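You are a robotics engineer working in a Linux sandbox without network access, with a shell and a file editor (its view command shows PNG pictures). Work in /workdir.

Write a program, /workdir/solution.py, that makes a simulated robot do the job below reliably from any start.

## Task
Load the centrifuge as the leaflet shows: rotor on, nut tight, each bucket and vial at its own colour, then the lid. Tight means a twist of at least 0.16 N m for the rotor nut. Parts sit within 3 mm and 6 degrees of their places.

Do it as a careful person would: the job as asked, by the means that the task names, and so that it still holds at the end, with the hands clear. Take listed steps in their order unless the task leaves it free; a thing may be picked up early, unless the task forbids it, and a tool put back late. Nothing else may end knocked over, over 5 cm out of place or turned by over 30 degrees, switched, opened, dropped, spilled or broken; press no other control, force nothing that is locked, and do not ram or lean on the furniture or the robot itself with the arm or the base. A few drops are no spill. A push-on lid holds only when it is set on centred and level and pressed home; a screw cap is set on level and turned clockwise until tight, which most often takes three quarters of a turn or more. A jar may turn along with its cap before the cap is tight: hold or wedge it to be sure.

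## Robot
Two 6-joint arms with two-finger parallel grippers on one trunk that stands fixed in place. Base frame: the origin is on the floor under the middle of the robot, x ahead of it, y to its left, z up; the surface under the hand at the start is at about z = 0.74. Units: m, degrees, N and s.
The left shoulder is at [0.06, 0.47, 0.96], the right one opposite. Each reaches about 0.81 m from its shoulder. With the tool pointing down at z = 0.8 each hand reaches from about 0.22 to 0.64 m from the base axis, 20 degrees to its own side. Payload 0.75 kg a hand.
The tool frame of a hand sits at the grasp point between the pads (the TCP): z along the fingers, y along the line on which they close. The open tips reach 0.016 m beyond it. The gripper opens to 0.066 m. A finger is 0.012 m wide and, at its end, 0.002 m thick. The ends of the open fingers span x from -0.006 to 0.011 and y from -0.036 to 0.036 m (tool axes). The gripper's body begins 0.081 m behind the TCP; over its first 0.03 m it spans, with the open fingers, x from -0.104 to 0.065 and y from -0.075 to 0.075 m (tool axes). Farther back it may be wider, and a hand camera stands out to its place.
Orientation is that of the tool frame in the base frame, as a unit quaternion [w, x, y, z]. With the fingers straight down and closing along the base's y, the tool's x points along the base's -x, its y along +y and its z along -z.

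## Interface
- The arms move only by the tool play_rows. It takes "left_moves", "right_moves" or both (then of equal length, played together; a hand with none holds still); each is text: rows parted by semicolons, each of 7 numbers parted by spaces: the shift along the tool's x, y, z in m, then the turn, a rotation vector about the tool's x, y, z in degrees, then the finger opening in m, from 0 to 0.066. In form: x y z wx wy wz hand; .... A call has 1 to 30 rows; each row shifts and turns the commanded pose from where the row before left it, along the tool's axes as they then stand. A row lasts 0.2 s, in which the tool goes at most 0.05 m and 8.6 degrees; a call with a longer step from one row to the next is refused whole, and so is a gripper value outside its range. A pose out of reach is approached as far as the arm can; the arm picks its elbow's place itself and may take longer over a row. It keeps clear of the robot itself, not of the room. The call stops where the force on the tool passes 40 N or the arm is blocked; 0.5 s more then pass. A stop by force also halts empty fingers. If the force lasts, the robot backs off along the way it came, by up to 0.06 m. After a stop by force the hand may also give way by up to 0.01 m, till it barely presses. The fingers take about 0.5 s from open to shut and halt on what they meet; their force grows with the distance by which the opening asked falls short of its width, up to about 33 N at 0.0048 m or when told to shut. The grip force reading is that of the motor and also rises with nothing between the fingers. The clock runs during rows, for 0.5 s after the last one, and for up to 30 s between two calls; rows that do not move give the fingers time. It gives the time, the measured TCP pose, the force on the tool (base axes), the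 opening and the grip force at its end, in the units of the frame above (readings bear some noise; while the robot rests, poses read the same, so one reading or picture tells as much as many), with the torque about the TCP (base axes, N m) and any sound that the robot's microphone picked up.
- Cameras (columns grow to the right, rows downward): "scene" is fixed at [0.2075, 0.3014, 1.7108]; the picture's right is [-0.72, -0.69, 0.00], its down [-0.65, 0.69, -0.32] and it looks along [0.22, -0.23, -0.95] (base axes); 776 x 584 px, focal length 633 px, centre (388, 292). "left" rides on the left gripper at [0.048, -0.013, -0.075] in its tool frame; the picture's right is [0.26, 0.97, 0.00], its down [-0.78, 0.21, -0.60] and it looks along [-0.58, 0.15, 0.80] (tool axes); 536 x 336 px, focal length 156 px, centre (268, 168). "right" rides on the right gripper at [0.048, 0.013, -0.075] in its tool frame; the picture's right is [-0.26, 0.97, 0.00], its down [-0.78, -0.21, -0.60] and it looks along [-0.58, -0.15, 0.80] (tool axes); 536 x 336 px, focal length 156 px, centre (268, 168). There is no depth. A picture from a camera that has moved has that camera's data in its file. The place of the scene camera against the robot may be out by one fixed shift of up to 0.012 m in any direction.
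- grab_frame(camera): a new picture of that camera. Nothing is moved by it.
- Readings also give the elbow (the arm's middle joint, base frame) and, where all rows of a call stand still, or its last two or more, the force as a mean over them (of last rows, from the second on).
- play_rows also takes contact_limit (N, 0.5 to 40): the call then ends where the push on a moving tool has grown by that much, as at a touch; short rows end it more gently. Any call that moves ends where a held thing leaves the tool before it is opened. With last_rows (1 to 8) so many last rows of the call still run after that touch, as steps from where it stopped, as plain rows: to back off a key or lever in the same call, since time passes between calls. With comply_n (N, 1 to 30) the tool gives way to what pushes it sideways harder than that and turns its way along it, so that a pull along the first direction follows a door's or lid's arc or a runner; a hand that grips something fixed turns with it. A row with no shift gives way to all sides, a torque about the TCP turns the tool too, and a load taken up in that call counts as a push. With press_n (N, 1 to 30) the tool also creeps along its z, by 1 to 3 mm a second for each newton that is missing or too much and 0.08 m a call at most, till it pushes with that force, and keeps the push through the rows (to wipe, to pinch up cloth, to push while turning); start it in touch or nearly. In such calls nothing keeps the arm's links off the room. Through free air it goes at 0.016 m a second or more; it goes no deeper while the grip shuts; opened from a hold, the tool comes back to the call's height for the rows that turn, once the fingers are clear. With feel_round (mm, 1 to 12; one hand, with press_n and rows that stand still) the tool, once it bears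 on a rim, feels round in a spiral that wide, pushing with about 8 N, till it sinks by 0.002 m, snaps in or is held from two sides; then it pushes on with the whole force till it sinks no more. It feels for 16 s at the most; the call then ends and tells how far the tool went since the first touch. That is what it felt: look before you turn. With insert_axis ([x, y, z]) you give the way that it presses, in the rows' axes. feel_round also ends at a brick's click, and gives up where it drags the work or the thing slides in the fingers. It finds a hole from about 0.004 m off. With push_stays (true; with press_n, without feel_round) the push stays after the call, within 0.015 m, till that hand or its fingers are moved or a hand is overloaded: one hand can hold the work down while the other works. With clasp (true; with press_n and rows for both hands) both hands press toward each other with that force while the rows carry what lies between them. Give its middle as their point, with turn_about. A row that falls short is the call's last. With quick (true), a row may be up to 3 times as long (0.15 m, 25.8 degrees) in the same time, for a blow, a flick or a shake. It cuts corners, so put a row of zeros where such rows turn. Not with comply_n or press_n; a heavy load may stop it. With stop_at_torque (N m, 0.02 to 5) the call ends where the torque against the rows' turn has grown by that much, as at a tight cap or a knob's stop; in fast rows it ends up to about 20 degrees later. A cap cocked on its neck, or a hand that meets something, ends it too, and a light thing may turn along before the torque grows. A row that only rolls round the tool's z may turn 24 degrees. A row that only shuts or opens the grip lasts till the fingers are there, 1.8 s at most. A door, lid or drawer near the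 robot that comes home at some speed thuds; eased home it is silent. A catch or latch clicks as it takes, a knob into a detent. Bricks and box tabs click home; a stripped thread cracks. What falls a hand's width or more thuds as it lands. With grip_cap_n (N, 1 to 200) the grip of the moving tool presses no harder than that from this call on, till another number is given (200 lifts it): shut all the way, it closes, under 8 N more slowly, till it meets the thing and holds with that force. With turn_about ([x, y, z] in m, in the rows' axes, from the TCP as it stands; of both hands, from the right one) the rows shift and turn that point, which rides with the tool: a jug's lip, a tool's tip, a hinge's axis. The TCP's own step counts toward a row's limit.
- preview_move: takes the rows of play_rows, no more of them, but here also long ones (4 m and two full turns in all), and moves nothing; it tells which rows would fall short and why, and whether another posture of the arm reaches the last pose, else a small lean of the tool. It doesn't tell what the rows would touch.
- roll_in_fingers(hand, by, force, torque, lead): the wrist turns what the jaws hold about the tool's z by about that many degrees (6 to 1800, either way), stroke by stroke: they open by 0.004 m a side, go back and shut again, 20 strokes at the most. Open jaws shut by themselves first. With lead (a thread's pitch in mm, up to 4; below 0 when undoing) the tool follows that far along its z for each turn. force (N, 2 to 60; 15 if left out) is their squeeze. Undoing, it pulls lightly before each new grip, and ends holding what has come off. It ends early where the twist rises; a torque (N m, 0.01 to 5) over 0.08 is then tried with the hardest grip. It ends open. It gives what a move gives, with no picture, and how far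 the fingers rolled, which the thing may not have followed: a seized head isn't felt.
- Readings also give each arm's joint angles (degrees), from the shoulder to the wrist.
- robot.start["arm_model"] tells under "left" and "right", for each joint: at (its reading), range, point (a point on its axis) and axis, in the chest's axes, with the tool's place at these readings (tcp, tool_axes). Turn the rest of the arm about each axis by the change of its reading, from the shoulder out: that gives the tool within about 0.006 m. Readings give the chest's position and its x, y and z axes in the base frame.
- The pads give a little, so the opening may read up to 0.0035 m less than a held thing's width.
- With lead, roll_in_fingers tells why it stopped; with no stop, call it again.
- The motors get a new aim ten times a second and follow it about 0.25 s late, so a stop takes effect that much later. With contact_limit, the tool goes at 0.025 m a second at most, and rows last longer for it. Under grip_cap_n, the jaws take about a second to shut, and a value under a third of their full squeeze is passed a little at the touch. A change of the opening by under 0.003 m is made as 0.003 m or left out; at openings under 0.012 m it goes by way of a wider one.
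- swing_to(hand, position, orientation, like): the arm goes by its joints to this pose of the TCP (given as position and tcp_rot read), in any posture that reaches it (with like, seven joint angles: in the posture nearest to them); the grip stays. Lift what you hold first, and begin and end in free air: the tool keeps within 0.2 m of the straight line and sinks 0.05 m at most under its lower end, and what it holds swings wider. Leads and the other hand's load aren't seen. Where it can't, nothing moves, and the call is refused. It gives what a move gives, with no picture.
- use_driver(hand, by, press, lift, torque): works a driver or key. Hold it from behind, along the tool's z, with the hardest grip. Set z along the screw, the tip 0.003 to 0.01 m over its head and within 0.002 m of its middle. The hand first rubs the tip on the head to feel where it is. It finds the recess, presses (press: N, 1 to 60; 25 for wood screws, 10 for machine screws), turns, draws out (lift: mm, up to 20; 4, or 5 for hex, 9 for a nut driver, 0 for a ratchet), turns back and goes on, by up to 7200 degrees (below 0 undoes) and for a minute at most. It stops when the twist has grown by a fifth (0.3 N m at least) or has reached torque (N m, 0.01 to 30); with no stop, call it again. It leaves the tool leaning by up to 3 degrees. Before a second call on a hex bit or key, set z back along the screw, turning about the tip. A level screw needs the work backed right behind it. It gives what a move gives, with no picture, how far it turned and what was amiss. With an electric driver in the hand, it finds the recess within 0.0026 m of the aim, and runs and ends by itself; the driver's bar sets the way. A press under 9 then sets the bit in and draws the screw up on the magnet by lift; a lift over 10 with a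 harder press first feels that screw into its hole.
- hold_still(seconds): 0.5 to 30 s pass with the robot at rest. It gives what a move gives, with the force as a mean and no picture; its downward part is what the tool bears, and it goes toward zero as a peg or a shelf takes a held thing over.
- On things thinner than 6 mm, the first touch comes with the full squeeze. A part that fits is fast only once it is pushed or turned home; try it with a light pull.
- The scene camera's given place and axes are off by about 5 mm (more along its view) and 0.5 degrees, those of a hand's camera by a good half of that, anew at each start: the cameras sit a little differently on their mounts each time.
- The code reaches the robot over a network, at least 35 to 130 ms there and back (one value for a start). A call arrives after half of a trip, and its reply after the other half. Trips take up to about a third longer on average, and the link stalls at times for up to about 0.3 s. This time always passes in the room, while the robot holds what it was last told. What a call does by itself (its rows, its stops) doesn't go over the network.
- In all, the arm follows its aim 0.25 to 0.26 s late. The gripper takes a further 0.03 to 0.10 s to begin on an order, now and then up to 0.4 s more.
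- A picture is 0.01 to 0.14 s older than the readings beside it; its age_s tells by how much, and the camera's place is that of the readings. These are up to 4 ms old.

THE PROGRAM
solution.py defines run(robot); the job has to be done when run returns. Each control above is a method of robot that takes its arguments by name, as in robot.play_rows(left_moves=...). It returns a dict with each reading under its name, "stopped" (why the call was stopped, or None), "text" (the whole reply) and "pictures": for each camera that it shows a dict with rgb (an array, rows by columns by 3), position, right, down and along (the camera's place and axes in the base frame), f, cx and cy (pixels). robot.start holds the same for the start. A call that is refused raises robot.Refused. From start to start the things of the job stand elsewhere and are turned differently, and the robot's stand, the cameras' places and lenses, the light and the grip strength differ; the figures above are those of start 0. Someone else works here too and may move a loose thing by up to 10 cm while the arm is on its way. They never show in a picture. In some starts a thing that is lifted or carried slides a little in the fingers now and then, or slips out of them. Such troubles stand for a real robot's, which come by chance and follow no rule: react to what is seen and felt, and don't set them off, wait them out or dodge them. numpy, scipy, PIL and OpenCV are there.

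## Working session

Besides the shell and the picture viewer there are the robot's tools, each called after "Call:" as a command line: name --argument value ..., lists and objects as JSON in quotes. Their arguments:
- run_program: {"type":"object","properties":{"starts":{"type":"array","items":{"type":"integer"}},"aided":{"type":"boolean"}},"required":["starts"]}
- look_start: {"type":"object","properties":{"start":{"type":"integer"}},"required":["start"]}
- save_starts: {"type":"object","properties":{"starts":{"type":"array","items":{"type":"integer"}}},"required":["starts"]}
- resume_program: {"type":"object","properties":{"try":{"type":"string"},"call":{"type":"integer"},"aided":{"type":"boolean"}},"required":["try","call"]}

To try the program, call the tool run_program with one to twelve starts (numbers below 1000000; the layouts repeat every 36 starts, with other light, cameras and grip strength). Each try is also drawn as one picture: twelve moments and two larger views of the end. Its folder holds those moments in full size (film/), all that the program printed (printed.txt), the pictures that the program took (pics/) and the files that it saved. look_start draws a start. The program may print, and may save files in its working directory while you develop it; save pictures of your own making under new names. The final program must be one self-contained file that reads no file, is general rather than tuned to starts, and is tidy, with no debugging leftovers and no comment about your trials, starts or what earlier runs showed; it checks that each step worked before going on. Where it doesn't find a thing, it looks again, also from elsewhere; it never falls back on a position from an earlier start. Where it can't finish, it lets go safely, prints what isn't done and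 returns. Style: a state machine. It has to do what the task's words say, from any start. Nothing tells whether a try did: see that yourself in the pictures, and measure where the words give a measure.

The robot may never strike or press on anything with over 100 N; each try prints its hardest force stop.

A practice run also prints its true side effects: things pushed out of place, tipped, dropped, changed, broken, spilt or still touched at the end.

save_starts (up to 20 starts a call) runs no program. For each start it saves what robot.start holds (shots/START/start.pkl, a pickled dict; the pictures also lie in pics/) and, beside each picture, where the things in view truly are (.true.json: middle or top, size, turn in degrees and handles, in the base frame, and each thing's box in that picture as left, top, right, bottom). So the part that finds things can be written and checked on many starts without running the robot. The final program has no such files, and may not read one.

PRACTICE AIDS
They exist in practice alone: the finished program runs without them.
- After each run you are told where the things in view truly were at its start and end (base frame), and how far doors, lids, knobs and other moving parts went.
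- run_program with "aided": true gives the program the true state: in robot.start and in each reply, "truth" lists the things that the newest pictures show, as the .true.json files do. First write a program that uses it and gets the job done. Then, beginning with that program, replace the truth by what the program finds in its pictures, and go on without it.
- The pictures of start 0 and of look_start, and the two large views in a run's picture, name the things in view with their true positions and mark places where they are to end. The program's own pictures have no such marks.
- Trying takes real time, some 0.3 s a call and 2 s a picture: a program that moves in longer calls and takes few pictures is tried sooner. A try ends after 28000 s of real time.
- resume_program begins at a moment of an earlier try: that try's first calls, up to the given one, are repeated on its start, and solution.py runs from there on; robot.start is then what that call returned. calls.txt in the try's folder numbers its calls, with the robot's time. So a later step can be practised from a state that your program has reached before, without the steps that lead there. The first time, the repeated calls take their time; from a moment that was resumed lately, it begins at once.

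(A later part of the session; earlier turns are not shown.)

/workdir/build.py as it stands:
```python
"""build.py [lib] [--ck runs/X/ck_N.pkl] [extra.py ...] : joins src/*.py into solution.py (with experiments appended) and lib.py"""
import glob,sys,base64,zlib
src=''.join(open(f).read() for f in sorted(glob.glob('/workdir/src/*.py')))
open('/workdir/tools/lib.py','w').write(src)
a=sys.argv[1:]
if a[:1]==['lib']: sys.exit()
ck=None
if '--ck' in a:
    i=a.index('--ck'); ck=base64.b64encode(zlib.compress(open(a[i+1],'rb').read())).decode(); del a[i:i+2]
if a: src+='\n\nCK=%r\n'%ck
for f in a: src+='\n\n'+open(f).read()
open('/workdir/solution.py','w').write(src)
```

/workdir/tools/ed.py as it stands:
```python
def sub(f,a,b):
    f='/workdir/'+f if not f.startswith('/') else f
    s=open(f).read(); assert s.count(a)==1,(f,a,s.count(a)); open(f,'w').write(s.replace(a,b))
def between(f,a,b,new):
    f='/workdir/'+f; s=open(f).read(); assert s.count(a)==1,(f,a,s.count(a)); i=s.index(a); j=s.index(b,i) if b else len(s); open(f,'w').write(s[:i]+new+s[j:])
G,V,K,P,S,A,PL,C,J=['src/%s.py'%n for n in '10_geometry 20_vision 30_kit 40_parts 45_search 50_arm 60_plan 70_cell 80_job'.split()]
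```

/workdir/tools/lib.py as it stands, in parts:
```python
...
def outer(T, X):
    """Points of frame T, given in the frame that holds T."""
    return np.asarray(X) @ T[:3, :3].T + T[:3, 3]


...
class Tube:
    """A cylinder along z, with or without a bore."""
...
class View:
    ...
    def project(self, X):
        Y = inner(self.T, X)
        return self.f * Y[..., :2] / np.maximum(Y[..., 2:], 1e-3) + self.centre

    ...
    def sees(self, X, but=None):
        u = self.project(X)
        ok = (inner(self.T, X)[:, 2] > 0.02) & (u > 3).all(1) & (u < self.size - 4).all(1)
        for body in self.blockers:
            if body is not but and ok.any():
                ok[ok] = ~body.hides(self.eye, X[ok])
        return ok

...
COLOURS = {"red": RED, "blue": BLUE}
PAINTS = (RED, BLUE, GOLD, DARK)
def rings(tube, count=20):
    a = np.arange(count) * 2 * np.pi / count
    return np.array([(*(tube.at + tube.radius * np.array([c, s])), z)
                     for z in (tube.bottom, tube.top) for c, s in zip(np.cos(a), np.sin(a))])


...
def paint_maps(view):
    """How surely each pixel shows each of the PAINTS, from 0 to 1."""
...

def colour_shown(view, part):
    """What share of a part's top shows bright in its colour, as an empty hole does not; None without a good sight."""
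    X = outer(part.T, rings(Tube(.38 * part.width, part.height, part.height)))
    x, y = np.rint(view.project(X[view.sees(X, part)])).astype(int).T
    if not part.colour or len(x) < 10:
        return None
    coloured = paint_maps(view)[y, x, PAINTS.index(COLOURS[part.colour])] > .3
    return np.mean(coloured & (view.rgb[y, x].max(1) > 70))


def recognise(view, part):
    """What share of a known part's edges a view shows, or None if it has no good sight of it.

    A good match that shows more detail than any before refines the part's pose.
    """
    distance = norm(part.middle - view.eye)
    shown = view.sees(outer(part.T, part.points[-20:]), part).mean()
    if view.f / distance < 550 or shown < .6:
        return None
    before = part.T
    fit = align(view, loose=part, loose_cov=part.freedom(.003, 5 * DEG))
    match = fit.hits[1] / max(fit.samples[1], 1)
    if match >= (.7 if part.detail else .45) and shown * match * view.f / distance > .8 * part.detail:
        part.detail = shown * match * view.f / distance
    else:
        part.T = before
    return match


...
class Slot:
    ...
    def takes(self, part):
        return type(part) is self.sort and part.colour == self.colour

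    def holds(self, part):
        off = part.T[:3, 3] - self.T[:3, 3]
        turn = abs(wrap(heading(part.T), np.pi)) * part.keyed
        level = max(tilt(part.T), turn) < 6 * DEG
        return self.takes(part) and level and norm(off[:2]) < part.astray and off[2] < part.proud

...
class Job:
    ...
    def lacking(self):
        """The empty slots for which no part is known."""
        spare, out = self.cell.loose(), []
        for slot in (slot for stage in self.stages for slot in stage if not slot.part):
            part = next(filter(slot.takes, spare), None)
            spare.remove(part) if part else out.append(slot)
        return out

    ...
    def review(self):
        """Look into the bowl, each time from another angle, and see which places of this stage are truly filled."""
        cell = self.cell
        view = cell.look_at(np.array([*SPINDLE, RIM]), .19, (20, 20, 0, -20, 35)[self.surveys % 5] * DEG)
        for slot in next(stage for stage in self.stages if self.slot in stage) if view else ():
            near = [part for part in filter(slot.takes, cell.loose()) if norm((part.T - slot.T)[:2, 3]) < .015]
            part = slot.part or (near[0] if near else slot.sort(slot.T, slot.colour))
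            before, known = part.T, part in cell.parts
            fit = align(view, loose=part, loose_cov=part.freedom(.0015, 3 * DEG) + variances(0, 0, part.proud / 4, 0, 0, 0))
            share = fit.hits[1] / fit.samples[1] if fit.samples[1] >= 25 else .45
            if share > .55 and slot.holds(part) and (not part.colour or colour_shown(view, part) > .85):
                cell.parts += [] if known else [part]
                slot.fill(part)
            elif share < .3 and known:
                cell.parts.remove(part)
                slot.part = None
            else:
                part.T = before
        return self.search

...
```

```bash
cd /workdir/tools; cat > e1.py <<'E'
from ed import *
between(S,'def colour_shown(','def recognise(','''def colour_shown(view, part):
    """What share of a coloured part's top is bright in its colour, as an empty hole is not."""
    X = outer(part.T, rings(Tube(.38 * part.width, part.height, part.height)))
    x, y = np.rint(view.project(X[view.sees(X, part)])).astype(int).T
    coloured = paint_maps(view)[y, x, PAINTS.index(COLOURS[part.colour])] > .3
    return (coloured & (view.rgb[y, x].max(1) > 70)).sum() / max(len(x), 10)


''')
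sub(J,'''            if share > .55 and slot.holds(part) and (not part.colour or colour_shown(view, part) > .85):
''','''            colour = colour_shown(view, part) if part.colour else 1
            possible = known or any(empty.takes(part) for empty in self.lacking())
            if possible and share > .55 and colour > .85 and slot.holds(part):
''')
sub(J,'''            elif share < .3 and known:
''','''            elif known and (share < .3 or (fit.samples[1] >= 25 and max(share, colour) < .55)):
''')
E
python e1.py; cd ..; python build.py exp/harness.py; cd tools; cat reg.py | head -40; grep -n "SETBACK\|STAB\|==" ../runs/031_start537/trace.txt | sed -n 18,40p | cut -c1-200;  awk '$1>=63 && $1<=76' ../runs/031_start540/trace.txt | cut -c1-200
```

```text
import sys,importlib,glob,re
if sys.argv[1]=='old': sys.modules['lib']=importlib.import_module('lib_old')
from dv import *
from multiprocessing import Pool
def one(run):
    s=int(run.split('start')[1]); L=loadlog(run)
    n1=int(re.search(r'(\d+) == choose',open(f'/workdir/runs/{run}/trace.txt').read())[1])
    V=[d for d in load(f'/workdir/runs/{run}/views.pkl') if d['n']<=n1]
    V=list({d['n']:d for d in V}.values())[:5]
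    c=Cell(Fake(L[0][2])); t0=time.process_time()
    for d in V:
        v,bs=getview(L,d); v.blockers=[b for b in v.blockers if isinstance(b,Fingers)]+([c.kit]+c.parts if isinstance(v.blockers[0],Fingers) else [])
        c.take_stock(v)
    T=true_parts(truth(s%36),kit_true(s%36)); out=[]; left=list(c.parts)
    for t in T:
        q=min((p for p in left if str(p)==str(t)),key=lambda p:norm(p.middle-t.middle),default=None)
        if q is None or norm(q.middle-t.middle)>.02: out.append('MISS %s %s'%(t,(t.middle*1000).round())); continue
        left.remove(q)
        if norm(q.middle-t.middle)>.005 or q.lying!=(t.info['tilt']>33): out.append('off %s %.0fmm t%.0f/%.0f'%(t,norm(q.middle-t.middle)*1000,tilt(q.T)/DEG,t.info['tilt']))
    return '%s %.0fs %s'%(run,time.process_time()-t0,'; '.join(out+['EXTRA %s %s d%.0f'%(p,(p.middle*1000).round(),p.detail) for p in left]))
runs=sorted(r.split('/')[-1] for pat in sys.argv[2:] for r in glob.glob('/workdir/runs/%s*'%pat))
for o in Pool(2).imap(one,runs): print(o,flush=True)
69: 59 == review t104 
71: 61 == search t113 
72: 61 == choose t113 
73: 61 == approach t113 rotor nut[-92. 294.   8.] t0 d633
77: 64 == grasp t124 
87: 73 == insert t137 
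97: 81   STAB err [ 0.8 -0.1  2.6] 0.2 F [ 3.7 -4.1  8.3] tq0.00 op24.4
100: 83   STAB err [ 0.7 -0.4  4.6] 0.2 F [ 3.9 -5.  11.7] tq-0.01 op24.4
103: 84 == release t151 
105: 86 == check t154 rotor nut[ 36.  -0. 130.] t0 d882
107: 87 == choose t154 
108: 87 == tighten t154 
111: 93   STAB err [ 0.1 -0.1 -0.5] 0.8 F [-3.1 -6.8  1.3] tq0.12 op24.1
114: 98   STAB err [-0.4 -0.   0.6] 0.7 F [-5.7 -9.   2.9] tq0.12 op24.4
117:103   STAB err [-0.2 -0.2  0.2] 0.6 F [ -6.8 -10.9   2.5] tq0.12 op24.2
120:108   STAB err [-0.6  0.3  0.2] 0.3 F [ -9.1 -13.3   2.4] tq0.10 op24.1
123:113   STAB err [1.2 0.  0.1] 0.5 F [-4.7 -8.5 -0.1] tq0.15 op24.4
126:118   STAB err [-0.5 -0.2  0.1] 0.4 F [ -9.  -12.6   1.2] tq0.12 op24.1
129:123   STAB err [1.2 0.  0.4] 0.9 F [-3.9 -8.4 -0.5] tq0.15 op24.1
132:128   STAB err [-0.  -0.2  0.7] 0.7 F [ -8.6 -12.4   2.1] tq0.16 op24.4
135:133   STAB err [-0.6 -0.1 -0.1] 0.4 F [ -7.8 -11.7   0.4] tq0.16 op24.1
138:138   STAB err [-0.5  0.3  2.1] 0.4 F [-11.3 -14.3   4.9] tq0.10 op24.2
141:143   STAB err [ 0.2 -0.  -0.6] 0.4 F [ -7.6 -10.6  -0.8] tq0.14 op24.5
 63   look 234/320 d[-0.  -0.6 -0.2]0.2 rotor 468/505 [-0.3 -0.5  0.5]0.5 z93.5
 63 == choose t108 
 63 == approach t108 rotor nut[-118.  254.    8.] t0 d617
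 63   plan left lean 15 cost 1.7 op39 [ 35.   0. 117.] 0.002 True
 65   look 135/140 d[ 1.2  0.1 -0.7]0.2
 65   stock - ['rotor nut[-118.  254.    8.] t0 d0'] + ['rotor nut[-43. 249.   8.] t0 d660']
 65 == choose t113 
 65 == approach t113 rotor nut[-43. 249.   8.] t0 d660
 65   plan left lean 15 cost 1.2 op39 [ 35.   0. 117.] 0.002 True
 67   look 153/155 d[-0.8 -0.2 -0.4]0.2
 67   stock - [] + []
 67 == grasp t118 
 68   move err [0.  0.4 2. ] 0.6 F [ 2.5 -0.8  3.1] tq-0.08 op38.9
 69   look 106/116 d[-0.1 -0.1 -0.2]0.1 rotor nut 85/88 [-0.3  0.1  0. ]0.0 z0.0
 70   move err [-0.2  0.1 -0.5] 0.3 F [-0.1 -0.4  3.8] tq-0.15 op38.9
 71   look 37/45 d[ 0.4 -0.4  0.2]0.1 rotor nut 85/93 [-0. -0.  0.]0.0 z0.0
 73   look 53/64 d[ 0.   0.1 -0. ]0.1 rotor nut 77/88 [-0.3  0.1  0. ]0.0 z0.0
 74    !! [('stopped', 'stopped in row 7 (left hand): the held thing left the tool; the commanded pose is now the measured one'), ('stopped in row 7 (left hand)', 'the held thing left the tool; the co
 74 SETBACK the left arm was stopped in row 7 (left hand): the held thing left the tool; the commanded pose is now the measured one
 74 == recover t132 
```

```bash
cd /workdir/tools; (timeout 280 python reg.py new 031 | cut -c1-200); echo; (timeout 280 python reg.py old 031 | cut -c1-200)
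```

```text
031_start465 18s 
031_start487 16s 
031_start504 12s 
031_start507 12s 
031_start515 16s 
031_start523 14s MISS red vial [-49. 109.   8.]
031_start537 15s 
031_start540 17s 
031_start543 12s 
031_start551 17s off red bucket 5mm t0/0
031_start559 16s 
031_start573 14s 

031_start465 17s 
031_start487 14s 
031_start504 12s 
031_start507 11s 
031_start515 15s 
031_start523 13s MISS red vial [-49. 109.   8.]
031_start537 14s 
031_start540 16s 
031_start543 10s 
031_start551 17s off red bucket 5mm t0/0
031_start559 15s 
031_start573 14s 
```

Call:
run_program --starts '[595,631,577,578,580,581,582,583,584,585,586,588]'

```text
start 595: the program ran to its end; ended at 876 s after 499 calls; force stops 0; side effects: none; picture: runs/032_start595/film.png
truly, at the start (base frame, m): white centrifuge middle [0.452, -0.092, 0.814], turned -86.0 degrees; rotor middle [0.531, -0.287, 0.762], turned -51.0 degrees; red bucket middle [0.41, -0.255, 0.773], turned 94.0 degrees; red vial middle [0.405, 0.05, 0.759], turned 138.0 degrees; red bucket middle [0.289, -0.378, 0.773], turned -79.0 degrees; red vial middle [0.373, 0.012, 0.758], turned -84.0 degrees; blue bucket middle [0.401, -0.391, 0.773], turned 154.0 degrees; blue vial middle [0.318, 0.133, 0.78], turned -81.0 degrees; blue bucket middle [0.306, -0.268, 0.773], turned 129.0 degrees; blue vial middle [0.386, 0.122, 0.78], turned -78.0 degrees; centrifuge lid middle [0.517, 0.116, 0.778], turned -175.0 degrees; rotor nut middle [0.34, 0.199, 0.758], turned -131.0 degrees; green kit board middle [0.43, -0.093, 0.758], turned -86.0 degrees; sample label middle [0.486, -0.485, 0.815], turned -90.0 degrees; green lead middle [0.539, 0.295, 0.743]; label feeder middle [0.521, -0.485, 0.777],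 turned -90.0 degrees
truly, at the end (base frame, m): white centrifuge middle [0.452, -0.092, 0.814], turned -86.0 degrees; rotor middle [0.465, -0.091, 0.854], turned -89.0 degrees; red bucket middle [0.464, -0.052, 0.839], turned 121.0 degrees; red vial middle [0.465, -0.051, 0.85], turned -86.0 degrees; red bucket middle [0.465, -0.131, 0.839], turned 0.0 degrees; red vial middle [0.465, -0.131, 0.85], turned 155.0 degrees; blue bucket middle [0.505, -0.09, 0.839], turned 162.0 degrees; blue vial middle [0.506, -0.09, 0.85], turned -111.0 degrees; blue bucket middle [0.425, -0.091, 0.839], turned 129.0 degrees; blue vial middle [0.425, -0.091, 0.85], turned -99.0 degrees; centrifuge lid middle [0.465, -0.092, 0.883], turned 145.0 degrees; rotor nut middle [0.465, -0.091, 0.874], turned -41.0 degrees; sample label middle [0.486, -0.485, 0.815], turned -90.0 degrees; brown mailer left inner wall middle [0.365, -0.581, 0.741], turned to 0.0 degrees (shut 90.0, open 0.0); brown mailer left wall top middle [0.365, -0.615, 0.741], turned to 0.0 degrees (shut 90.0, open 0.0); label feeder middle [0.521, -0.485, 0.777], turned -90.0 degrees
truly, parts that move: brown mailer left inner wall turns from 90 (shut) to 0 (open) degrees: 0 at the start, 0 to 0 on the way, 0 at the end; brown mailer left wall top turns from 90 (shut) to 0 (open) degrees: 0 at the start, 0 to 0 on the way, 0 at the end; brown mailer left front ear turns from 90 (shut) to 0 (open) degrees: -0 at the start, -0 to -0 on the way, -0 at the end; brown mailer front wall turns from 90 (shut) to 0 (open) degrees: 0 at the start, 0 to 0 on the way, 0 at the end; brown mailer left outer wall turns from 90 (shut) to 0 (open) degrees: 0 at the start, 0 to 0 on the way, 0 at the end

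start 631: the program ran to its end; ended at 960 s after 521 calls; force stops 0; side effects: none; picture: runs/032_start631/film.png
truly, at the start (base frame, m): white centrifuge middle [0.452, -0.092, 0.814], turned -86.0 degrees; rotor middle [0.531, -0.287, 0.762], turned -51.0 degrees; red bucket middle [0.41, -0.255, 0.773], turned 94.0 degrees; red vial middle [0.405, 0.05, 0.759], turned 138.0 degrees; red bucket middle [0.289, -0.378, 0.773], turned -79.0 degrees; red vial middle [0.373, 0.012, 0.758], turned -84.0 degrees; blue bucket middle [0.401, -0.391, 0.773], turned 154.0 degrees; blue vial middle [0.318, 0.133, 0.78], turned -81.0 degrees; blue bucket middle [0.306, -0.268, 0.773], turned 129.0 degrees; blue vial middle [0.386, 0.122, 0.78], turned -78.0 degrees; centrifuge lid middle [0.517, 0.116, 0.778], turned -175.0 degrees; rotor nut middle [0.34, 0.199, 0.758], turned -131.0 degrees; green kit board middle [0.43, -0.093, 0.758], turned -86.0 degrees; green lead middle [0.539, 0.295, 0.743]; sample label middle [0.486, -0.485, 0.815], turned -90.0 degrees; green plug middle [0.655, 0.269, 0.747], turned -90.0 degrees
truly, at the end (base frame, m): white centrifuge middle [0.452, -0.092, 0.814], turned -86.0 degrees; rotor middle [0.464, -0.091, 0.854], turned -87.0 degrees; red bucket middle [0.461, -0.052, 0.839], turned 124.0 degrees; red vial middle [0.461, -0.052, 0.85], turned -15.0 degrees; red bucket middle [0.467, -0.132, 0.839], turned -9.0 degrees; red vial middle [0.467, -0.132, 0.85], turned -118.0 degrees; blue bucket middle [0.504, -0.089, 0.839], turned 164.0 degrees; blue vial middle [0.504, -0.089, 0.85], turned -110.0 degrees; blue bucket middle [0.425, -0.094, 0.839], turned 128.0 degrees; blue vial middle [0.426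, -0.095, 0.85], turned -99.0 degrees; centrifuge lid middle [0.466, -0.09, 0.883], turned 145.0 degrees; rotor nut middle [0.465, -0.091, 0.874], turned -42.0 degrees; sample label middle [0.486, -0.485, 0.815], turned -90.0 degrees; brown mailer left inner wall middle [0.365, -0.581, 0.741], turned to 0.0 degrees (shut 90.0, open 0.0); brown mailer left wall top middle [0.365, -0.615, 0.741], turned to 0.0 degrees (shut 90.0, open 0.0); label feeder middle [0.521, -0.485, 0.777], turned -90.0 degrees
truly, parts that move: brown mailer left inner wall turns from 90 (shut) to 0 (open) degrees: 0 at the start, 0 to 0 on the way, 0 at the end; brown mailer left wall top turns from 90 (shut) to 0 (open) degrees: 0 at the start, 0 to 0 on the way, 0 at the end; brown mailer left front ear turns from 90 (shut) to 0 (open) degrees: -0 at the start, -0 to -0 on the way, -0 at the end; brown mailer front wall turns from 90 (shut) to 0 (open) degrees: 0 at the start, 0 to 0 on the way, 0 at the end; brown mailer left outer wall turns from 90 (shut) to 0 (open) degrees: 0 at the start, 0 to 0 on the way, 0 at the end

start 577: the program ran to its end; ended at 869 s after 559 calls; force stops 0; side effects: none; picture: runs/032_start577/film.png
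truly, at the start (base frame, m): white centrifuge middle [0.53, 0.054, 0.814], turned -92.0 degrees; rotor middle [0.575, -0.129, 0.762], turned 98.0 degrees; red bucket middle [0.473, -0.104, 0.773], turned 88.0 degrees; red vial middle [0.45, 0.205, 0.78], turned 88.0 degrees; red bucket middle [0.369, -0.183, 0.773], turned -165.0 degrees; red vial middle [0.363, 0.216, 0.78], turned -68.0 degrees; blue bucket middle [0.471, -0.169, 0.773], turned 88.0 degrees; blue vial middle [0.379, 0.251, 0.78], turned -28.0 degrees; blue bucket middle [0.372, -0.068, 0.773], turned 2.0 degrees; blue vial middle [0.452, 0.257, 0.78], turned 88.0 degrees; centrifuge lid middle [0.578, 0.291, 0.778], turned -98.0 degrees; rotor nut middle [0.423, 0.368, 0.753], turned 160.0 degrees; green kit board middle [0.508, 0.055, 0.758], turned -92.0 degrees; sample label middle [0.586, -0.335, 0.815], turned -90.0 degrees; label feeder middle [0.621, -0.335, 0.777], turned -90.0 degrees; brown mailer left inner wall middle [0.465, -0.431, 0.741], turned to 0.0 degrees (shut 90.0, open 0.0)
truly, at the end (base frame, m): white centrifuge middle [0.53, 0.054, 0.814], turned -92.0 degrees; rotor middle [0.542, 0.054, 0.854], turned 89.0 degrees; red bucket middle [0.541, 0.015, 0.839], turned 102.0 degrees; red vial middle [0.541, 0.014, 0.85], turned 88.0 degrees; red bucket middle [0.542, 0.094, 0.839], turned 42.0 degrees; red vial middle [0.542, 0.094, 0.85], turned -48.0 degrees; blue bucket middle [0.502, 0.055, 0.839], turned 177.0 degrees; blue vial middle [0.503, 0.055, 0.85], turned -39.0 degrees; blue bucket middle [0.582, 0.054, 0.839], turned 53.0 degrees; blue vial middle [0.582, 0.054, 0.85], turned 117.0 degrees; centrifuge lid middle [0.544, 0.053, 0.883], turned -128.0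 degrees; rotor nut middle [0.542, 0.054, 0.874], turned 52.0 degrees; brown mailer left front ear middle [0.368, -0.505, 0.741], turned to -0.0 degrees (shut 90.0, open 0.0); brown mailer left wall top middle [0.465, -0.465, 0.741], turned to 0.0 degrees (shut 90.0, open 0.0); brown mailer left inner wall middle [0.465, -0.431, 0.741], turned to 0.0 degrees (shut 90.0, open 0.0); brown mailer left outer wall middle [0.465, -0.5, 0.741], turned to 0.0 degrees (shut 90.0, open 0.0)
truly, parts that move: brown mailer left inner wall turns from 90 (shut) to 0 (open) degrees: 0 at the start, 0 to 0 on the way, 0 at the end; brown mailer left front ear turns from 90 (shut) to 0 (open) degrees: -0 at the start, -0 to -0 on the way, -0 at the end; brown mailer left wall top turns from 90 (shut) to 0 (open) degrees: 0 at the start, 0 to 0 on the way, 0 at the end; brown mailer left outer wall turns from 90 (shut) to 0 (open) degrees: 0 at the start, 0 to 0 on the way, 0 at the end; brown mailer front wall turns from 90 (shut) to 0 (open) degrees: 0 at the start, 0 to 0 on the way, 0 at the end; brown mailer right front ear turns from 90 (shut) to 0 (open) degrees: -0 at the start, -0 to -0 on the way, -0 at the end

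start 578: the program ran to its end; ended at 918 s after 593 calls; force stops 0; side effects: none; picture: runs/032_start578/film.png
truly, at the start (base frame, m): white centrifuge middle [0.518, 0.0, 0.814], turned -90.0 degrees; rotor middle [0.61, -0.207, 0.762], turned -3.0 degrees; red bucket middle [0.465, -0.16, 0.773], turned 90.0 degrees; red vial middle [0.433, 0.148, 0.78], turned 90.0 degrees; red bucket middle [0.345, -0.244, 0.773], turned -128.0 degrees; red vial middle [0.324, 0.173, 0.77], turned -168.0 degrees; blue bucket middle [0.444, -0.292, 0.773], turned 162.0 degrees; blue vial middle [0.399, 0.241, 0.78], turned 49.0 degrees; blue bucket middle [0.351, -0.172, 0.773], turned 15.0 degrees; blue vial middle [0.433, 0.2, 0.78], turned 90.0 degrees; centrifuge lid middle [0.589, 0.257, 0.778], turned 87.0 degrees; rotor nut middle [0.429, 0.31, 0.75], turned -38.0 degrees; green kit board middle [0.495, 0.0, 0.758], turned -90.0 degrees
truly, at the end (base frame, m): white centrifuge middle [0.517, 0.0, 0.814], turned -90.0 degrees; rotor middle [0.53, 0.0, 0.854], turned 91.0 degrees; red bucket middle [0.531, -0.041, 0.839], turned 86.0 degrees; red vial middle [0.53, 0.039, 0.85], turned 89.0 degrees; red bucket middle [0.529, 0.039, 0.839], turned -108.0 degrees; red vial middle [0.53, -0.041, 0.85], turned 164.0 degrees; blue bucket middle [0.57, 0.001, 0.839], turned -94.0 degrees; blue vial middle [0.57, 0.002, 0.85], turned 147.0 degrees; blue bucket middle [0.489, -0.001, 0.839], turned 46.0 degrees; blue vial middle [0.489, -0.002, 0.85], turned 80.0 degrees; centrifuge lid middle [0.531, 0.0, 0.883], turned 7.0 degrees; rotor nut middle [0.53, 0.0, 0.874], turned -90.0 degrees; brown mailer left front ear middle [0.368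, -0.555, 0.741], turned to -0.0 degrees (shut 90.0, open 0.0); brown mailer left inner wall middle [0.465, -0.481, 0.741], turned to 0.0 degrees (shut 90.0, open 0.0); brown mailer left wall top middle [0.465, -0.515, 0.741], turned to 0.0 degrees (shut 90.0, open 0.0); brown mailer left outer wall middle [0.465, -0.55, 0.741], turned to 0.0 degrees (shut 90.0, open 0.0)
truly, parts that move: brown mailer left front ear turns from 90 (shut) to 0 (open) degrees: -0 at the start, -0 to -0 on the way, -0 at the end; brown mailer left inner wall turns from 90 (shut) to 0 (open) degrees: 0 at the start, 0 to 0 on the way, 0 at the end; brown mailer left wall top turns from 90 (shut) to 0 (open) degrees: 0 at the start, 0 to 0 on the way, 0 at the end; brown mailer left outer wall turns from 90 (shut) to 0 (open) degrees: 0 at the start, 0 to 0 on the way, 0 at the end

start 580: the program ran to its end; ended at 1005 s after 607 calls; force stops 0; side effects: none; picture: runs/032_start580/film.png
truly, at the start (base frame, m): white centrifuge middle [0.554, 0.01, 0.814], turned -85.0 degrees; rotor middle [0.636, -0.184, 0.762], turned -50.0 degrees; red bucket middle [0.515, -0.154, 0.773], turned 95.0 degrees; red vial middle [0.457, 0.15, 0.78], turned 95.0 degrees; red bucket middle [0.432, -0.236, 0.773], turned -112.0 degrees; red vial middle [0.348, 0.169, 0.77], turned 147.0 degrees; blue bucket middle [0.52, -0.219, 0.773], turned 95.0 degrees; blue vial middle [0.367, 0.216, 0.78], turned -70.0 degrees; blue bucket middle [0.351, -0.133, 0.753], turned 175.0 degrees; blue vial middle [0.453, 0.202, 0.78], turned 95.0 degrees; centrifuge lid middle [0.581, 0.224, 0.778], turned 95.0 degrees; rotor nut middle [0.375, 0.305, 0.752], turned 160.0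 degrees; green kit board middle [0.531, 0.008, 0.758], turned -85.0 degrees
truly, at the end (base frame, m): white centrifuge middle [0.554, 0.009, 0.814], turned -85.0 degrees; rotor middle [0.566, 0.011, 0.854], turned -88.0 degrees; red bucket middle [0.568, -0.029, 0.839], turned 96.0 degrees; red vial middle [0.564, 0.05, 0.85], turned 114.0 degrees; red bucket middle [0.564, 0.05, 0.839], turned -82.0 degrees; red vial middle [0.568, -0.028, 0.85], turned 129.0 degrees; blue bucket middle [0.606, 0.013, 0.839], turned -178.0 degrees; blue vial middle [0.526, 0.009, 0.85], turned -10.0 degrees; blue bucket middle [0.526, 0.01, 0.839], turned -11.0 degrees; blue vial middle [0.606, 0.013, 0.85], turned -15.0 degrees; centrifuge lid middle [0.567, 0.009, 0.883], turned 95.0 degrees; rotor nut middle [0.566, 0.01, 0.874], turned 0.0 degrees; brown mailer left front ear middle [0.368, -0.555, 0.741], turned to -0.0 degrees (shut 90.0, open 0.0); brown mailer left inner wall middle [0.465, -0.481, 0.741], turned to 0.0 degrees (shut 90.0, open 0.0); brown mailer left wall top middle [0.465, -0.515, 0.741], turned to 0.0 degrees (shut 90.0, open 0.0); brown mailer left outer wall middle [0.465, -0.55, 0.741], turned to 0.0 degrees (shut 90.0, open 0.0)
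truly, parts that move: brown mailer left front ear turns from 90 (shut) to 0 (open) degrees: -0 at the start, -0 to -0 on the way, -0 at the end; brown mailer left inner wall turns from 90 (shut) to 0 (open) degrees: 0 at the start, 0 to 0 on the way, 0 at the end; brown mailer left wall top turns from 90 (shut) to 0 (open) degrees: 0 at the start, 0 to 0 on the way, 0 at the end; brown mailer left outer wall turns from 90 (shut) to 0 (open) degrees: 0 at the start, 0 to 0 on the way, 0 at the end; brown mailer left back ear turns from 90 (shut) to 0 (open) degrees: 0 at the start, 0 to 0 on the way, 0 at the end

start 581: the program ran to its end; ended at 934 s after 569 calls; force stops 0; side effects: none; picture: runs/032_start581/film.png
truly, at the start (base frame, m): white centrifuge middle [0.533, 0.0, 0.814], turned -90.0 degrees; rotor middle [0.6, -0.199, 0.762], turned -55.0 degrees; red bucket middle [0.481, -0.16, 0.773], turned 90.0 degrees; red vial middle [0.447, 0.148, 0.78], turned 90.0 degrees; red bucket middle [0.426, -0.255, 0.773], turned 112.0 degrees; red vial middle [0.351, 0.132, 0.78], turned -40.0 degrees; blue bucket middle [0.482, -0.225, 0.773], turned 90.0 degrees; blue vial middle [0.355, 0.252, 0.78], turned 26.0 degrees; blue bucket middle [0.34, -0.175, 0.763], turned 111.0 degrees; blue vial middle [0.447, 0.2, 0.78], turned 90.0 degrees; centrifuge lid middle [0.645, 0.243, 0.776], turned -166.0 degrees; rotor nut middle [0.412, 0.267, 0.758], turned -155.0 degrees; green kit board middle [0.51, 0.0, 0.758], turned -90.0 degrees
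truly, at the end (base frame, m): white centrifuge middle [0.533, 0.001, 0.814], turned -90.0 degrees; rotor middle [0.545, 0.001, 0.854], turned -90.0 degrees; red bucket middle [0.544, -0.039, 0.839], turned 78.0 degrees; red vial middle [0.546, 0.043, 0.85], turned 68.0 degrees; red bucket middle [0.545, 0.042, 0.839], turned 146.0 degrees; red vial middle [0.544, -0.04, 0.85], turned -60.0 degrees; blue bucket middle [0.505, 0.002, 0.839], turned 86.0 degrees; blue vial middle [0.505, 0.002, 0.85], turned -14.0 degrees; blue bucket middle [0.585, 0.002, 0.839], turned 157.0 degrees; blue vial middle [0.586, 0.002, 0.85], turned 10.0 degrees; centrifuge lid middle [0.546, 0.003, 0.883], turned 154.0 degrees; rotor nut middle [0.545, 0.001, 0.874], turned -112.0 degrees; brown mailer left front ear middle [0.368, -0.555, 0.741], turned to -0.0 degrees (shut 90.0, open 0.0); brown mailer left inner wall middle [0.465, -0.481, 0.741], turned to 0.0 degrees (shut 90.0, open 0.0); brown mailer left wall top middle [0.465, -0.515, 0.741], turned to 0.0 degrees (shut 90.0, open 0.0); brown mailer left outer wall middle [0.465, -0.55, 0.741], turned to 0.0 degrees (shut 90.0, open 0.0)
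truly, parts that move: brown mailer left front ear turns from 90 (shut) to 0 (open) degrees: -0 at the start, -0 to -0 on the way, -0 at the end; brown mailer left inner wall turns from 90 (shut) to 0 (open) degrees: 0 at the start, 0 to 0 on the way, 0 at the end; brown mailer left wall top turns from 90 (shut) to 0 (open) degrees: 0 at the start, 0 to 0 on the way, 0 at the end; brown mailer left outer wall turns from 90 (shut) to 0 (open) degrees: 0 at the start, 0 to 0 on the way, 0 at the end; brown mailer front wall turns from 90 (shut) to 0 (open) degrees: 0 at the start, 0 to 0 on the way, 0 at the end

start 582: the program ran to its end; ended at 877 s after 559 calls; force stops 0; side effects: none; picture: runs/032_start582/film.png
truly, at the start (base frame, m): white centrifuge middle [0.536, 0.068, 0.814], turned -89.0 degrees; rotor middle [0.664, -0.154, 0.762], turned -54.0 degrees; red bucket middle [0.486, -0.092, 0.773], turned 91.0 degrees; red vial middle [0.45, 0.215, 0.78], turned 91.0 degrees; red bucket middle [0.391, -0.18, 0.773], turned -127.0 degrees; red vial middle [0.371, 0.239, 0.78], turned -90.0 degrees; blue bucket middle [0.453, -0.194, 0.773], turned -36.0 degrees; blue vial middle [0.361, 0.284, 0.78], turned 120.0 degrees; blue bucket middle [0.389, -0.075, 0.773], turned -30.0 degrees; blue vial middle [0.444, 0.313, 0.78], turned 8.0 degrees; centrifuge lid middle [0.579, 0.28, 0.778], turned 91.0 degrees; rotor nut middle [0.386, 0.36, 0.758], turned -49.0 degrees; green kit board middle [0.514, 0.068, 0.758], turned -89.0 degrees; sample label middle [0.586, -0.335, 0.815], turned -90.0 degrees; label feeder middle [0.621, -0.335, 0.777], turned -90.0 degrees; brown mailer left inner wall middle [0.465, -0.431, 0.741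], turned to 0.0 degrees (shut 90.0, open 0.0)
truly, at the end (base frame, m): white centrifuge middle [0.537, 0.068, 0.814], turned -89.0 degrees; rotor middle [0.549, 0.068, 0.854], turned -89.0 degrees; red bucket middle [0.551, 0.028, 0.839], turned 122.0 degrees; red vial middle [0.551, 0.027, 0.85], turned 40.0 degrees; red bucket middle [0.55, 0.109, 0.839], turned -101.0 degrees; red vial middle [0.55, 0.109, 0.85], turned -90.0 degrees; blue bucket middle [0.51, 0.068, 0.839], turned 61.0 degrees; blue vial middle [0.51, 0.068, 0.85], turned 108.0 degrees; blue bucket middle [0.59, 0.068, 0.839], turned 0.0 degrees; blue vial middle [0.59, 0.068, 0.85], turned -41.0 degrees; centrifuge lid middle [0.55, 0.067, 0.883], turned 71.0 degrees; rotor nut middle [0.549, 0.068, 0.874], turned -129.0 degrees; brown mailer left front ear middle [0.368, -0.505, 0.741], turned to -0.0 degrees (shut 90.0, open 0.0); brown mailer left wall top middle [0.465, -0.465, 0.741], turned to 0.0 degrees (shut 90.0, open 0.0); brown mailer left inner wall middle [0.465, -0.431, 0.741], turned to 0.0 degrees (shut 90.0, open 0.0); brown mailer left outer wall middle [0.465, -0.5, 0.741], turned to 0.0 degrees (shut 90.0, open 0.0)
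truly, parts that move: brown mailer left inner wall turns from 90 (shut) to 0 (open) degrees: 0 at the start, 0 to 0 on the way, 0 at the end; brown mailer left front ear turns from 90 (shut) to 0 (open) degrees: -0 at the start, -0 to -0 on the way, -0 at the end; brown mailer left wall top turns from 90 (shut) to 0 (open) degrees: 0 at the start, 0 to 0 on the way, 0 at the end; brown mailer left outer wall turns from 90 (shut) to 0 (open) degrees: 0 at the start, 0 to 0 on the way, 0 at the end; brown mailer left back ear turns from 90 (shut) to 0 (open) degrees: 0 at the start, 0 to 0 on the way, 0 at the end

start 583: the program ran to its end; ended at 793 s after 471 calls; force stops 0; side effects: none; picture: runs/032_start583/film.png
truly, at the start (base frame, m): white centrifuge middle [0.468, 0.05, 0.814], turned -90.0 degrees; rotor middle [0.564, -0.171, 0.762], turned -138.0 degrees; red bucket middle [0.415, -0.11, 0.773], turned 90.0 degrees; red vial middle [0.383, 0.198, 0.78], turned 90.0 degrees; red bucket middle [0.29, -0.233, 0.773], turned 130.0 degrees; red vial middle [0.273, 0.203, 0.77], turned 4.0 degrees; blue bucket middle [0.365, -0.205, 0.773], turned 149.0 degrees; blue vial middle [0.309, 0.244, 0.78], turned -160.0 degrees; blue bucket middle [0.326, -0.064, 0.773], turned -100.0 degrees; blue vial middle [0.39, 0.299, 0.78], turned 106.0 degrees; centrifuge lid middle [0.545, 0.288, 0.778], turned -60.0 degrees; rotor nut middle [0.304, 0.365, 0.748], turned 115.0 degrees; green kit board middle [0.445, 0.05, 0.758], turned -90.0 degrees; sample label middle [0.536, -0.335, 0.815], turned -90.0 degrees; label feeder middle [0.571, -0.335, 0.777], turned -90.0 degrees; brown mailer left inner wall middle [0.415, -0.431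, 0.741], turned to 0.0 degrees (shut 90.0, open 0.0)
truly, at the end (base frame, m): white centrifuge middle [0.468, 0.05, 0.814], turned -90.0 degrees; rotor middle [0.48, 0.05, 0.854], turned -91.0 degrees; red bucket middle [0.479, 0.01, 0.839], turned 89.0 degrees; red vial middle [0.48, 0.01, 0.85], turned 88.0 degrees; red bucket middle [0.48, 0.09, 0.839], turned 131.0 degrees; red vial middle [0.48, 0.091, 0.85], turned 14.0 degrees; blue bucket middle [0.44, 0.051, 0.839], turned 128.0 degrees; blue vial middle [0.44, 0.05, 0.85], turned -171.0 degrees; blue bucket middle [0.521, 0.049, 0.839], turned -95.0 degrees; blue vial middle [0.521, 0.049, 0.85], turned 64.0 degrees; centrifuge lid middle [0.481, 0.05, 0.883], turned -80.0 degrees; rotor nut middle [0.48, 0.05, 0.874], turned 55.0 degrees; brown mailer left front ear middle [0.318, -0.505, 0.741], turned to -0.0 degrees (shut 90.0, open 0.0); brown mailer left wall top middle [0.415, -0.465, 0.741], turned to 0.0 degrees (shut 90.0, open 0.0); brown mailer left outer wall middle [0.415, -0.5, 0.741], turned to 0.0 degrees (shut 90.0, open 0.0); brown mailer left inner wall middle [0.415, -0.431, 0.741], turned to 0.0 degrees (shut 90.0, open 0.0)
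truly, parts that move: brown mailer left inner wall turns from 90 (shut) to 0 (open) degrees: 0 at the start, 0 to 0 on the way, 0 at the end; brown mailer left front ear turns from 90 (shut) to 0 (open) degrees: -0 at the start, -0 to -0 on the way, -0 at the end; brown mailer left wall top turns from 90 (shut) to 0 (open) degrees: 0 at the start, 0 to 0 on the way, 0 at the end; brown mailer left outer wall turns from 90 (shut) to 0 (open) degrees: 0 at the start, 0 to 0 on the way, 0 at the end; brown mailer front wall turns from 90 (shut) to 0 (open) degrees: 0 at the start, 0 to 0 on the way, 0 at the end

start 584: the program ran to its end; ended at 800 s after 475 calls; force stops 0; side effects: none; picture: runs/032_start584/film.png
truly, at the start (base frame, m): white centrifuge middle [0.46, -0.04, 0.814], turned -92.0 degrees; rotor middle [0.552, -0.269, 0.762], turned -106.0 degrees; red bucket middle [0.403, -0.199, 0.773], turned 88.0 degrees; red vial middle [0.363, 0.087, 0.78], turned 157.0 degrees; red bucket middle [0.319, -0.378, 0.753], turned -11.0 degrees; red vial middle [0.271, 0.135, 0.77], turned 60.0 degrees; blue bucket middle [0.398, -0.296, 0.773], turned 63.0 degrees; blue vial middle [0.331, 0.163, 0.78], turned 88.0 degrees; blue bucket middle [0.302, -0.203, 0.773], turned 84.0 degrees; blue vial middle [0.368, 0.191, 0.78], turned 113.0 degrees; centrifuge lid middle [0.545, 0.186, 0.778], turned 63.0 degrees; rotor nut middle [0.389, 0.248, 0.758], turned -16.0 degrees; green kit board middle [0.437, -0.04, 0.758], turned -92.0 degrees; sample label middle [0.536, -0.435, 0.815], turned -90.0 degrees; green lead middle [0.589, 0.345, 0.743]
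truly, at the end (base frame, m): white centrifuge middle [0.459, -0.041, 0.814], turned -92.0 degrees; rotor middle [0.472, -0.041, 0.854], turned -93.0 degrees; red bucket middle [0.473, -0.001, 0.839], turned 99.0 degrees; red vial middle [0.473, -0.001, 0.85], turned 156.0 degrees; red bucket middle [0.469, -0.082, 0.839], turned 118.0 degrees; red vial middle [0.469, -0.081, 0.85], turned 40.0 degrees; blue bucket middle [0.511, -0.044, 0.839], turned 18.0 degrees; blue vial middle [0.511, -0.044, 0.85], turned 48.0 degrees; blue bucket middle [0.432, -0.039, 0.839], turned 70.0 degrees; blue vial middle [0.432, -0.039, 0.85], turned 117.0 degrees; centrifuge lid middle [0.473, -0.042, 0.883], turned 44.0 degrees; rotor nut middle [0.472, -0.041, 0.874], turned 36.0 degrees; brown mailer left inner wall middle [0.415, -0.531, 0.741], turned to 0.0 degrees (shut 90.0, open 0.0); brown mailer left front ear middle [0.318, -0.605, 0.741], turned to -0.0 degrees (shut 90.0, open 0.0); sample label middle [0.536, -0.435, 0.815], turned -90.0 degrees; brown mailer left wall top middle [0.415, -0.565, 0.741], turned to 0.0 degrees (shut 90.0, open 0.0)
truly, parts that move: brown mailer left inner wall turns from 90 (shut) to 0 (open) degrees: 0 at the start, 0 to 0 on the way, 0 at the end; brown mailer left front ear turns from 90 (shut) to 0 (open) degrees: -0 at the start, -0 to -0 on the way, -0 at the end; brown mailer left wall top turns from 90 (shut) to 0 (open) degrees: 0 at the start, 0 to 0 on the way, 0 at the end; brown mailer left outer wall turns from 90 (shut) to 0 (open) degrees: 0 at the start, 0 to 0 on the way, 0 at the end; brown mailer left back ear turns from 90 (shut) to 0 (open) degrees: 0 at the start, 0 to 0 on the way, 0 at the end

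start 585: the program ran to its end; ended at 877 s after 587 calls; force stops 0; side effects: none; picture: runs/032_start585/film.png
truly, at the start (base frame, m): white centrifuge middle [0.554, 0.025, 0.814], turned -96.0 degrees; rotor middle [0.616, -0.2, 0.762], turned 103.0 degrees; red bucket middle [0.484, -0.128, 0.773], turned 84.0 degrees; red vial middle [0.486, 0.181, 0.78], turned 84.0 degrees; red bucket middle [0.329, -0.219, 0.763], turned 81.0 degrees; red vial middle [0.373, 0.177, 0.77], turned 34.0 degrees; blue bucket middle [0.485, -0.263, 0.773], turned -98.0 degrees; blue vial middle [0.443, 0.239, 0.78], turned 84.0 degrees; blue bucket middle [0.383, -0.137, 0.773], turned -112.0 degrees; blue vial middle [0.492, 0.233, 0.78], turned 84.0 degrees; centrifuge lid middle [0.623, 0.23, 0.778], turned 84.0 degrees; rotor nut middle [0.416, 0.303, 0.758], turned -3.0 degrees; green kit board middle [0.532, 0.027, 0.758], turned -96.0 degrees; sample label middle [0.586, -0.385, 0.815], turned -90.0 degrees
truly, at the end (base frame, m): white centrifuge middle [0.554, 0.025, 0.814], turned -96.0 degrees; rotor middle [0.567, 0.023, 0.854], turned 84.0 degrees; red bucket middle [0.562, -0.017, 0.839], turned 65.0 degrees; red vial middle [0.572, 0.062, 0.85], turned 93.0 degrees; red bucket middle [0.571, 0.062, 0.839], turned 100.0 degrees; red vial middle [0.562, -0.018, 0.85], turned 10.0 degrees; blue bucket middle [0.527, 0.027, 0.839], turned 6.0 degrees; blue vial middle [0.528, 0.028, 0.85], turned 59.0 degrees; blue bucket middle [0.607, 0.019, 0.839], turned -85.0 degrees; blue vial middle [0.608, 0.019, 0.85], turned -29.0 degrees; centrifuge lid middle [0.568, 0.024, 0.883], turned 86.0 degrees; rotor nut middle [0.566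, 0.024, 0.874], turned 92.0 degrees; brown mailer left front ear middle [0.368, -0.555, 0.741], turned to -0.0 degrees (shut 90.0, open 0.0); brown mailer left inner wall middle [0.465, -0.481, 0.741], turned to 0.0 degrees (shut 90.0, open 0.0); brown mailer left wall top middle [0.465, -0.515, 0.741], turned to 0.0 degrees (shut 90.0, open 0.0); brown mailer left outer wall middle [0.465, -0.55, 0.741], turned to 0.0 degrees (shut 90.0, open 0.0)
truly, parts that move: brown mailer left front ear turns from 90 (shut) to 0 (open) degrees: -0 at the start, -0 to -0 on the way, -0 at the end; brown mailer left inner wall turns from 90 (shut) to 0 (open) degrees: 0 at the start, 0 to 0 on the way, 0 at the end; brown mailer left wall top turns from 90 (shut) to 0 (open) degrees: 0 at the start, 0 to 0 on the way, 0 at the end; brown mailer left outer wall turns from 90 (shut) to 0 (open) degrees: 0 at the start, 0 to 0 on the way, 0 at the end; brown mailer front wall turns from 90 (shut) to 0 (open) degrees: 0 at the start, 0 to 0 on the way, 0 at the end

start 586: the program ran to its end; ended at 943 s after 588 calls; force stops 0; side effects: none; picture: runs/032_start586/film.png
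truly, at the start (base frame, m): white centrifuge middle [0.522, -0.005, 0.814], turned -89.0 degrees; rotor middle [0.599, -0.228, 0.762], turned -105.0 degrees; red bucket middle [0.472, -0.166, 0.773], turned 91.0 degrees; red vial middle [0.432, 0.118, 0.78], turned 111.0 degrees; red bucket middle [0.394, -0.288, 0.773], turned -57.0 degrees; red vial middle [0.385, 0.14, 0.78], turned 91.0 degrees; blue bucket middle [0.447, -0.283, 0.773], turned 21.0 degrees; blue vial middle [0.326, 0.203, 0.77], turned 71.0 degrees; blue bucket middle [0.38, -0.193, 0.773], turned 147.0 degrees; blue vial middle [0.442, 0.237, 0.78], turned 110.0 degrees; centrifuge lid middle [0.569, 0.244, 0.778], turned 170.0 degrees; rotor nut middle [0.321, 0.285, 0.748], turned 174.0 degrees; green kit board middle [0.5, -0.006, 0.758], turned -89.0 degrees; sample label middle [0.586, -0.385, 0.815], turned -90.0 degrees
truly, at the end (base frame, m): white centrifuge middle [0.522, -0.005, 0.814], turned -89.0 degrees; rotor middle [0.535, -0.005, 0.854], turned -92.0 degrees; red bucket middle [0.534, -0.046, 0.839], turned 101.0 degrees; red vial middle [0.536, 0.034, 0.85], turned 110.0 degrees; red bucket middle [0.536, 0.035, 0.839], turned -27.0 degrees; red vial middle [0.535, -0.045, 0.85], turned 71.0 degrees; blue bucket middle [0.574, -0.007, 0.839], turned 121.0 degrees; blue vial middle [0.494, -0.005, 0.85], turned 101.0 degrees; blue bucket middle [0.494, -0.004, 0.839], turned 167.0 degrees; blue vial middle [0.573, -0.006, 0.85], turned 22.0 degrees; centrifuge lid middle [0.535, -0.006, 0.883], turned 149.0 degrees; rotor nut middle [0.535, -0.005, 0.874], turned -157.0 degrees; brown mailer left front ear middle [0.368, -0.555, 0.741], turned to -0.0 degrees (shut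 90.0, open 0.0); brown mailer left inner wall middle [0.465, -0.481, 0.741], turned to 0.0 degrees (shut 90.0, open 0.0); brown mailer left wall top middle [0.465, -0.515, 0.741], turned to 0.0 degrees (shut 90.0, open 0.0); brown mailer left outer wall middle [0.465, -0.55, 0.741], turned to 0.0 degrees (shut 90.0, open 0.0)
truly, parts that move: brown mailer left front ear turns from 90 (shut) to 0 (open) degrees: -0 at the start, -0 to -0 on the way, -0 at the end; brown mailer left inner wall turns from 90 (shut) to 0 (open) degrees: 0 at the start, 0 to 0 on the way, 0 at the end; brown mailer left wall top turns from 90 (shut) to 0 (open) degrees: 0 at the start, 0 to 0 on the way, 0 at the end; brown mailer left outer wall turns from 90 (shut) to 0 (open) degrees: 0 at the start, 0 to 0 on the way, 0 at the end; brown mailer front wall turns from 90 (shut) to 0 (open) degrees: 0 at the start, 0 to 0 on the way, 0 at the end; brown mailer right front ear turns from 90 (shut) to 0 (open) degrees: -0 at the start, -0 to -0 on the way, -0 at the end

start 588: the program ran to its end; ended at 700 s after 440 calls; force stops 0; side effects: none; picture: runs/032_start588/film.png
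truly, at the start (base frame, m): white centrifuge middle [0.482, -0.04, 0.814], turned -89.0 degrees; rotor middle [0.55, -0.239, 0.762], turned -54.0 degrees; red bucket middle [0.431, -0.2, 0.773], turned 91.0 degrees; red vial middle [0.396, 0.107, 0.78], turned 91.0 degrees; red bucket middle [0.359, -0.329, 0.773], turned -101.0 degrees; red vial middle [0.285, 0.085, 0.77], turned 122.0 degrees; blue bucket middle [0.432, -0.265, 0.773], turned 91.0 degrees; blue vial middle [0.288, 0.137, 0.77], turned -10.0 degrees; blue bucket middle [0.385, -0.172, 0.773], turned 8.0 degrees; blue vial middle [0.395, 0.159, 0.78], turned 91.0 degrees; centrifuge lid middle [0.525, 0.172, 0.778], turned 91.0 degrees; rotor nut middle [0.311, 0.198, 0.758], turned 130.0 degrees; green kit board middle [0.459, -0.04, 0.758], turned -89.0 degrees; green lead middle [0.589, 0.345, 0.743]; sample label middle [0.536, -0.435, 0.815], turned -90.0 degrees
truly, at the end (base frame, m): white centrifuge middle [0.482, -0.04, 0.814], turned -89.0 degrees; rotor middle [0.494, -0.04, 0.854], turned -89.0 degrees; red bucket middle [0.494, 0.0, 0.839], turned 121.0 degrees; red vial middle [0.496, -0.079, 0.85], turned 70.0 degrees; red bucket middle [0.496, -0.079, 0.839], turned -100.0 degrees; red vial middle [0.494, 0.0, 0.85], turned 103.0 degrees; blue bucket middle [0.454, -0.04, 0.839], turned 114.0 degrees; blue vial middle [0.535, -0.04, 0.85], turned -49.0 degrees; blue bucket middle [0.535, -0.04, 0.839], turned -33.0 degrees; blue vial middle [0.454, -0.04, 0.85], turned 81.0 degrees; centrifuge lid middle [0.495, -0.041, 0.883], turned 71.0 degrees; rotor nut middle [0.494, -0.04, 0.874], turned -159.0 degrees; brown mailer left inner wall middle [0.415, -0.531, 0.741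], turned to 0.0 degrees (shut 90.0, open 0.0); sample label middle [0.536, -0.435, 0.815], turned -90.0 degrees; brown mailer left front ear middle [0.318, -0.605, 0.741], turned to -0.0 degrees (shut 90.0, open 0.0); brown mailer left wall top middle [0.415, -0.565, 0.741], turned to 0.0 degrees (shut 90.0, open 0.0)
truly, parts that move: brown mailer left inner wall turns from 90 (shut) to 0 (open) degrees: 0 at the start, 0 to 0 on the way, 0 at the end; brown mailer left front ear turns from 90 (shut) to 0 (open) degrees: -0 at the start, -0 to -0 on the way, -0 at the end; brown mailer left wall top turns from 90 (shut) to 0 (open) degrees: 0 at the start, 0 to 0 on the way, 0 at the end; brown mailer front wall turns from 90 (shut) to 0 (open) degrees: 0 at the start, 0 to 0 on the way, 0 at the end; brown mailer left outer wall turns from 90 (shut) to 0 (open) degrees: 0 at the start, 0 to 0 on the way, 0 at the end
```

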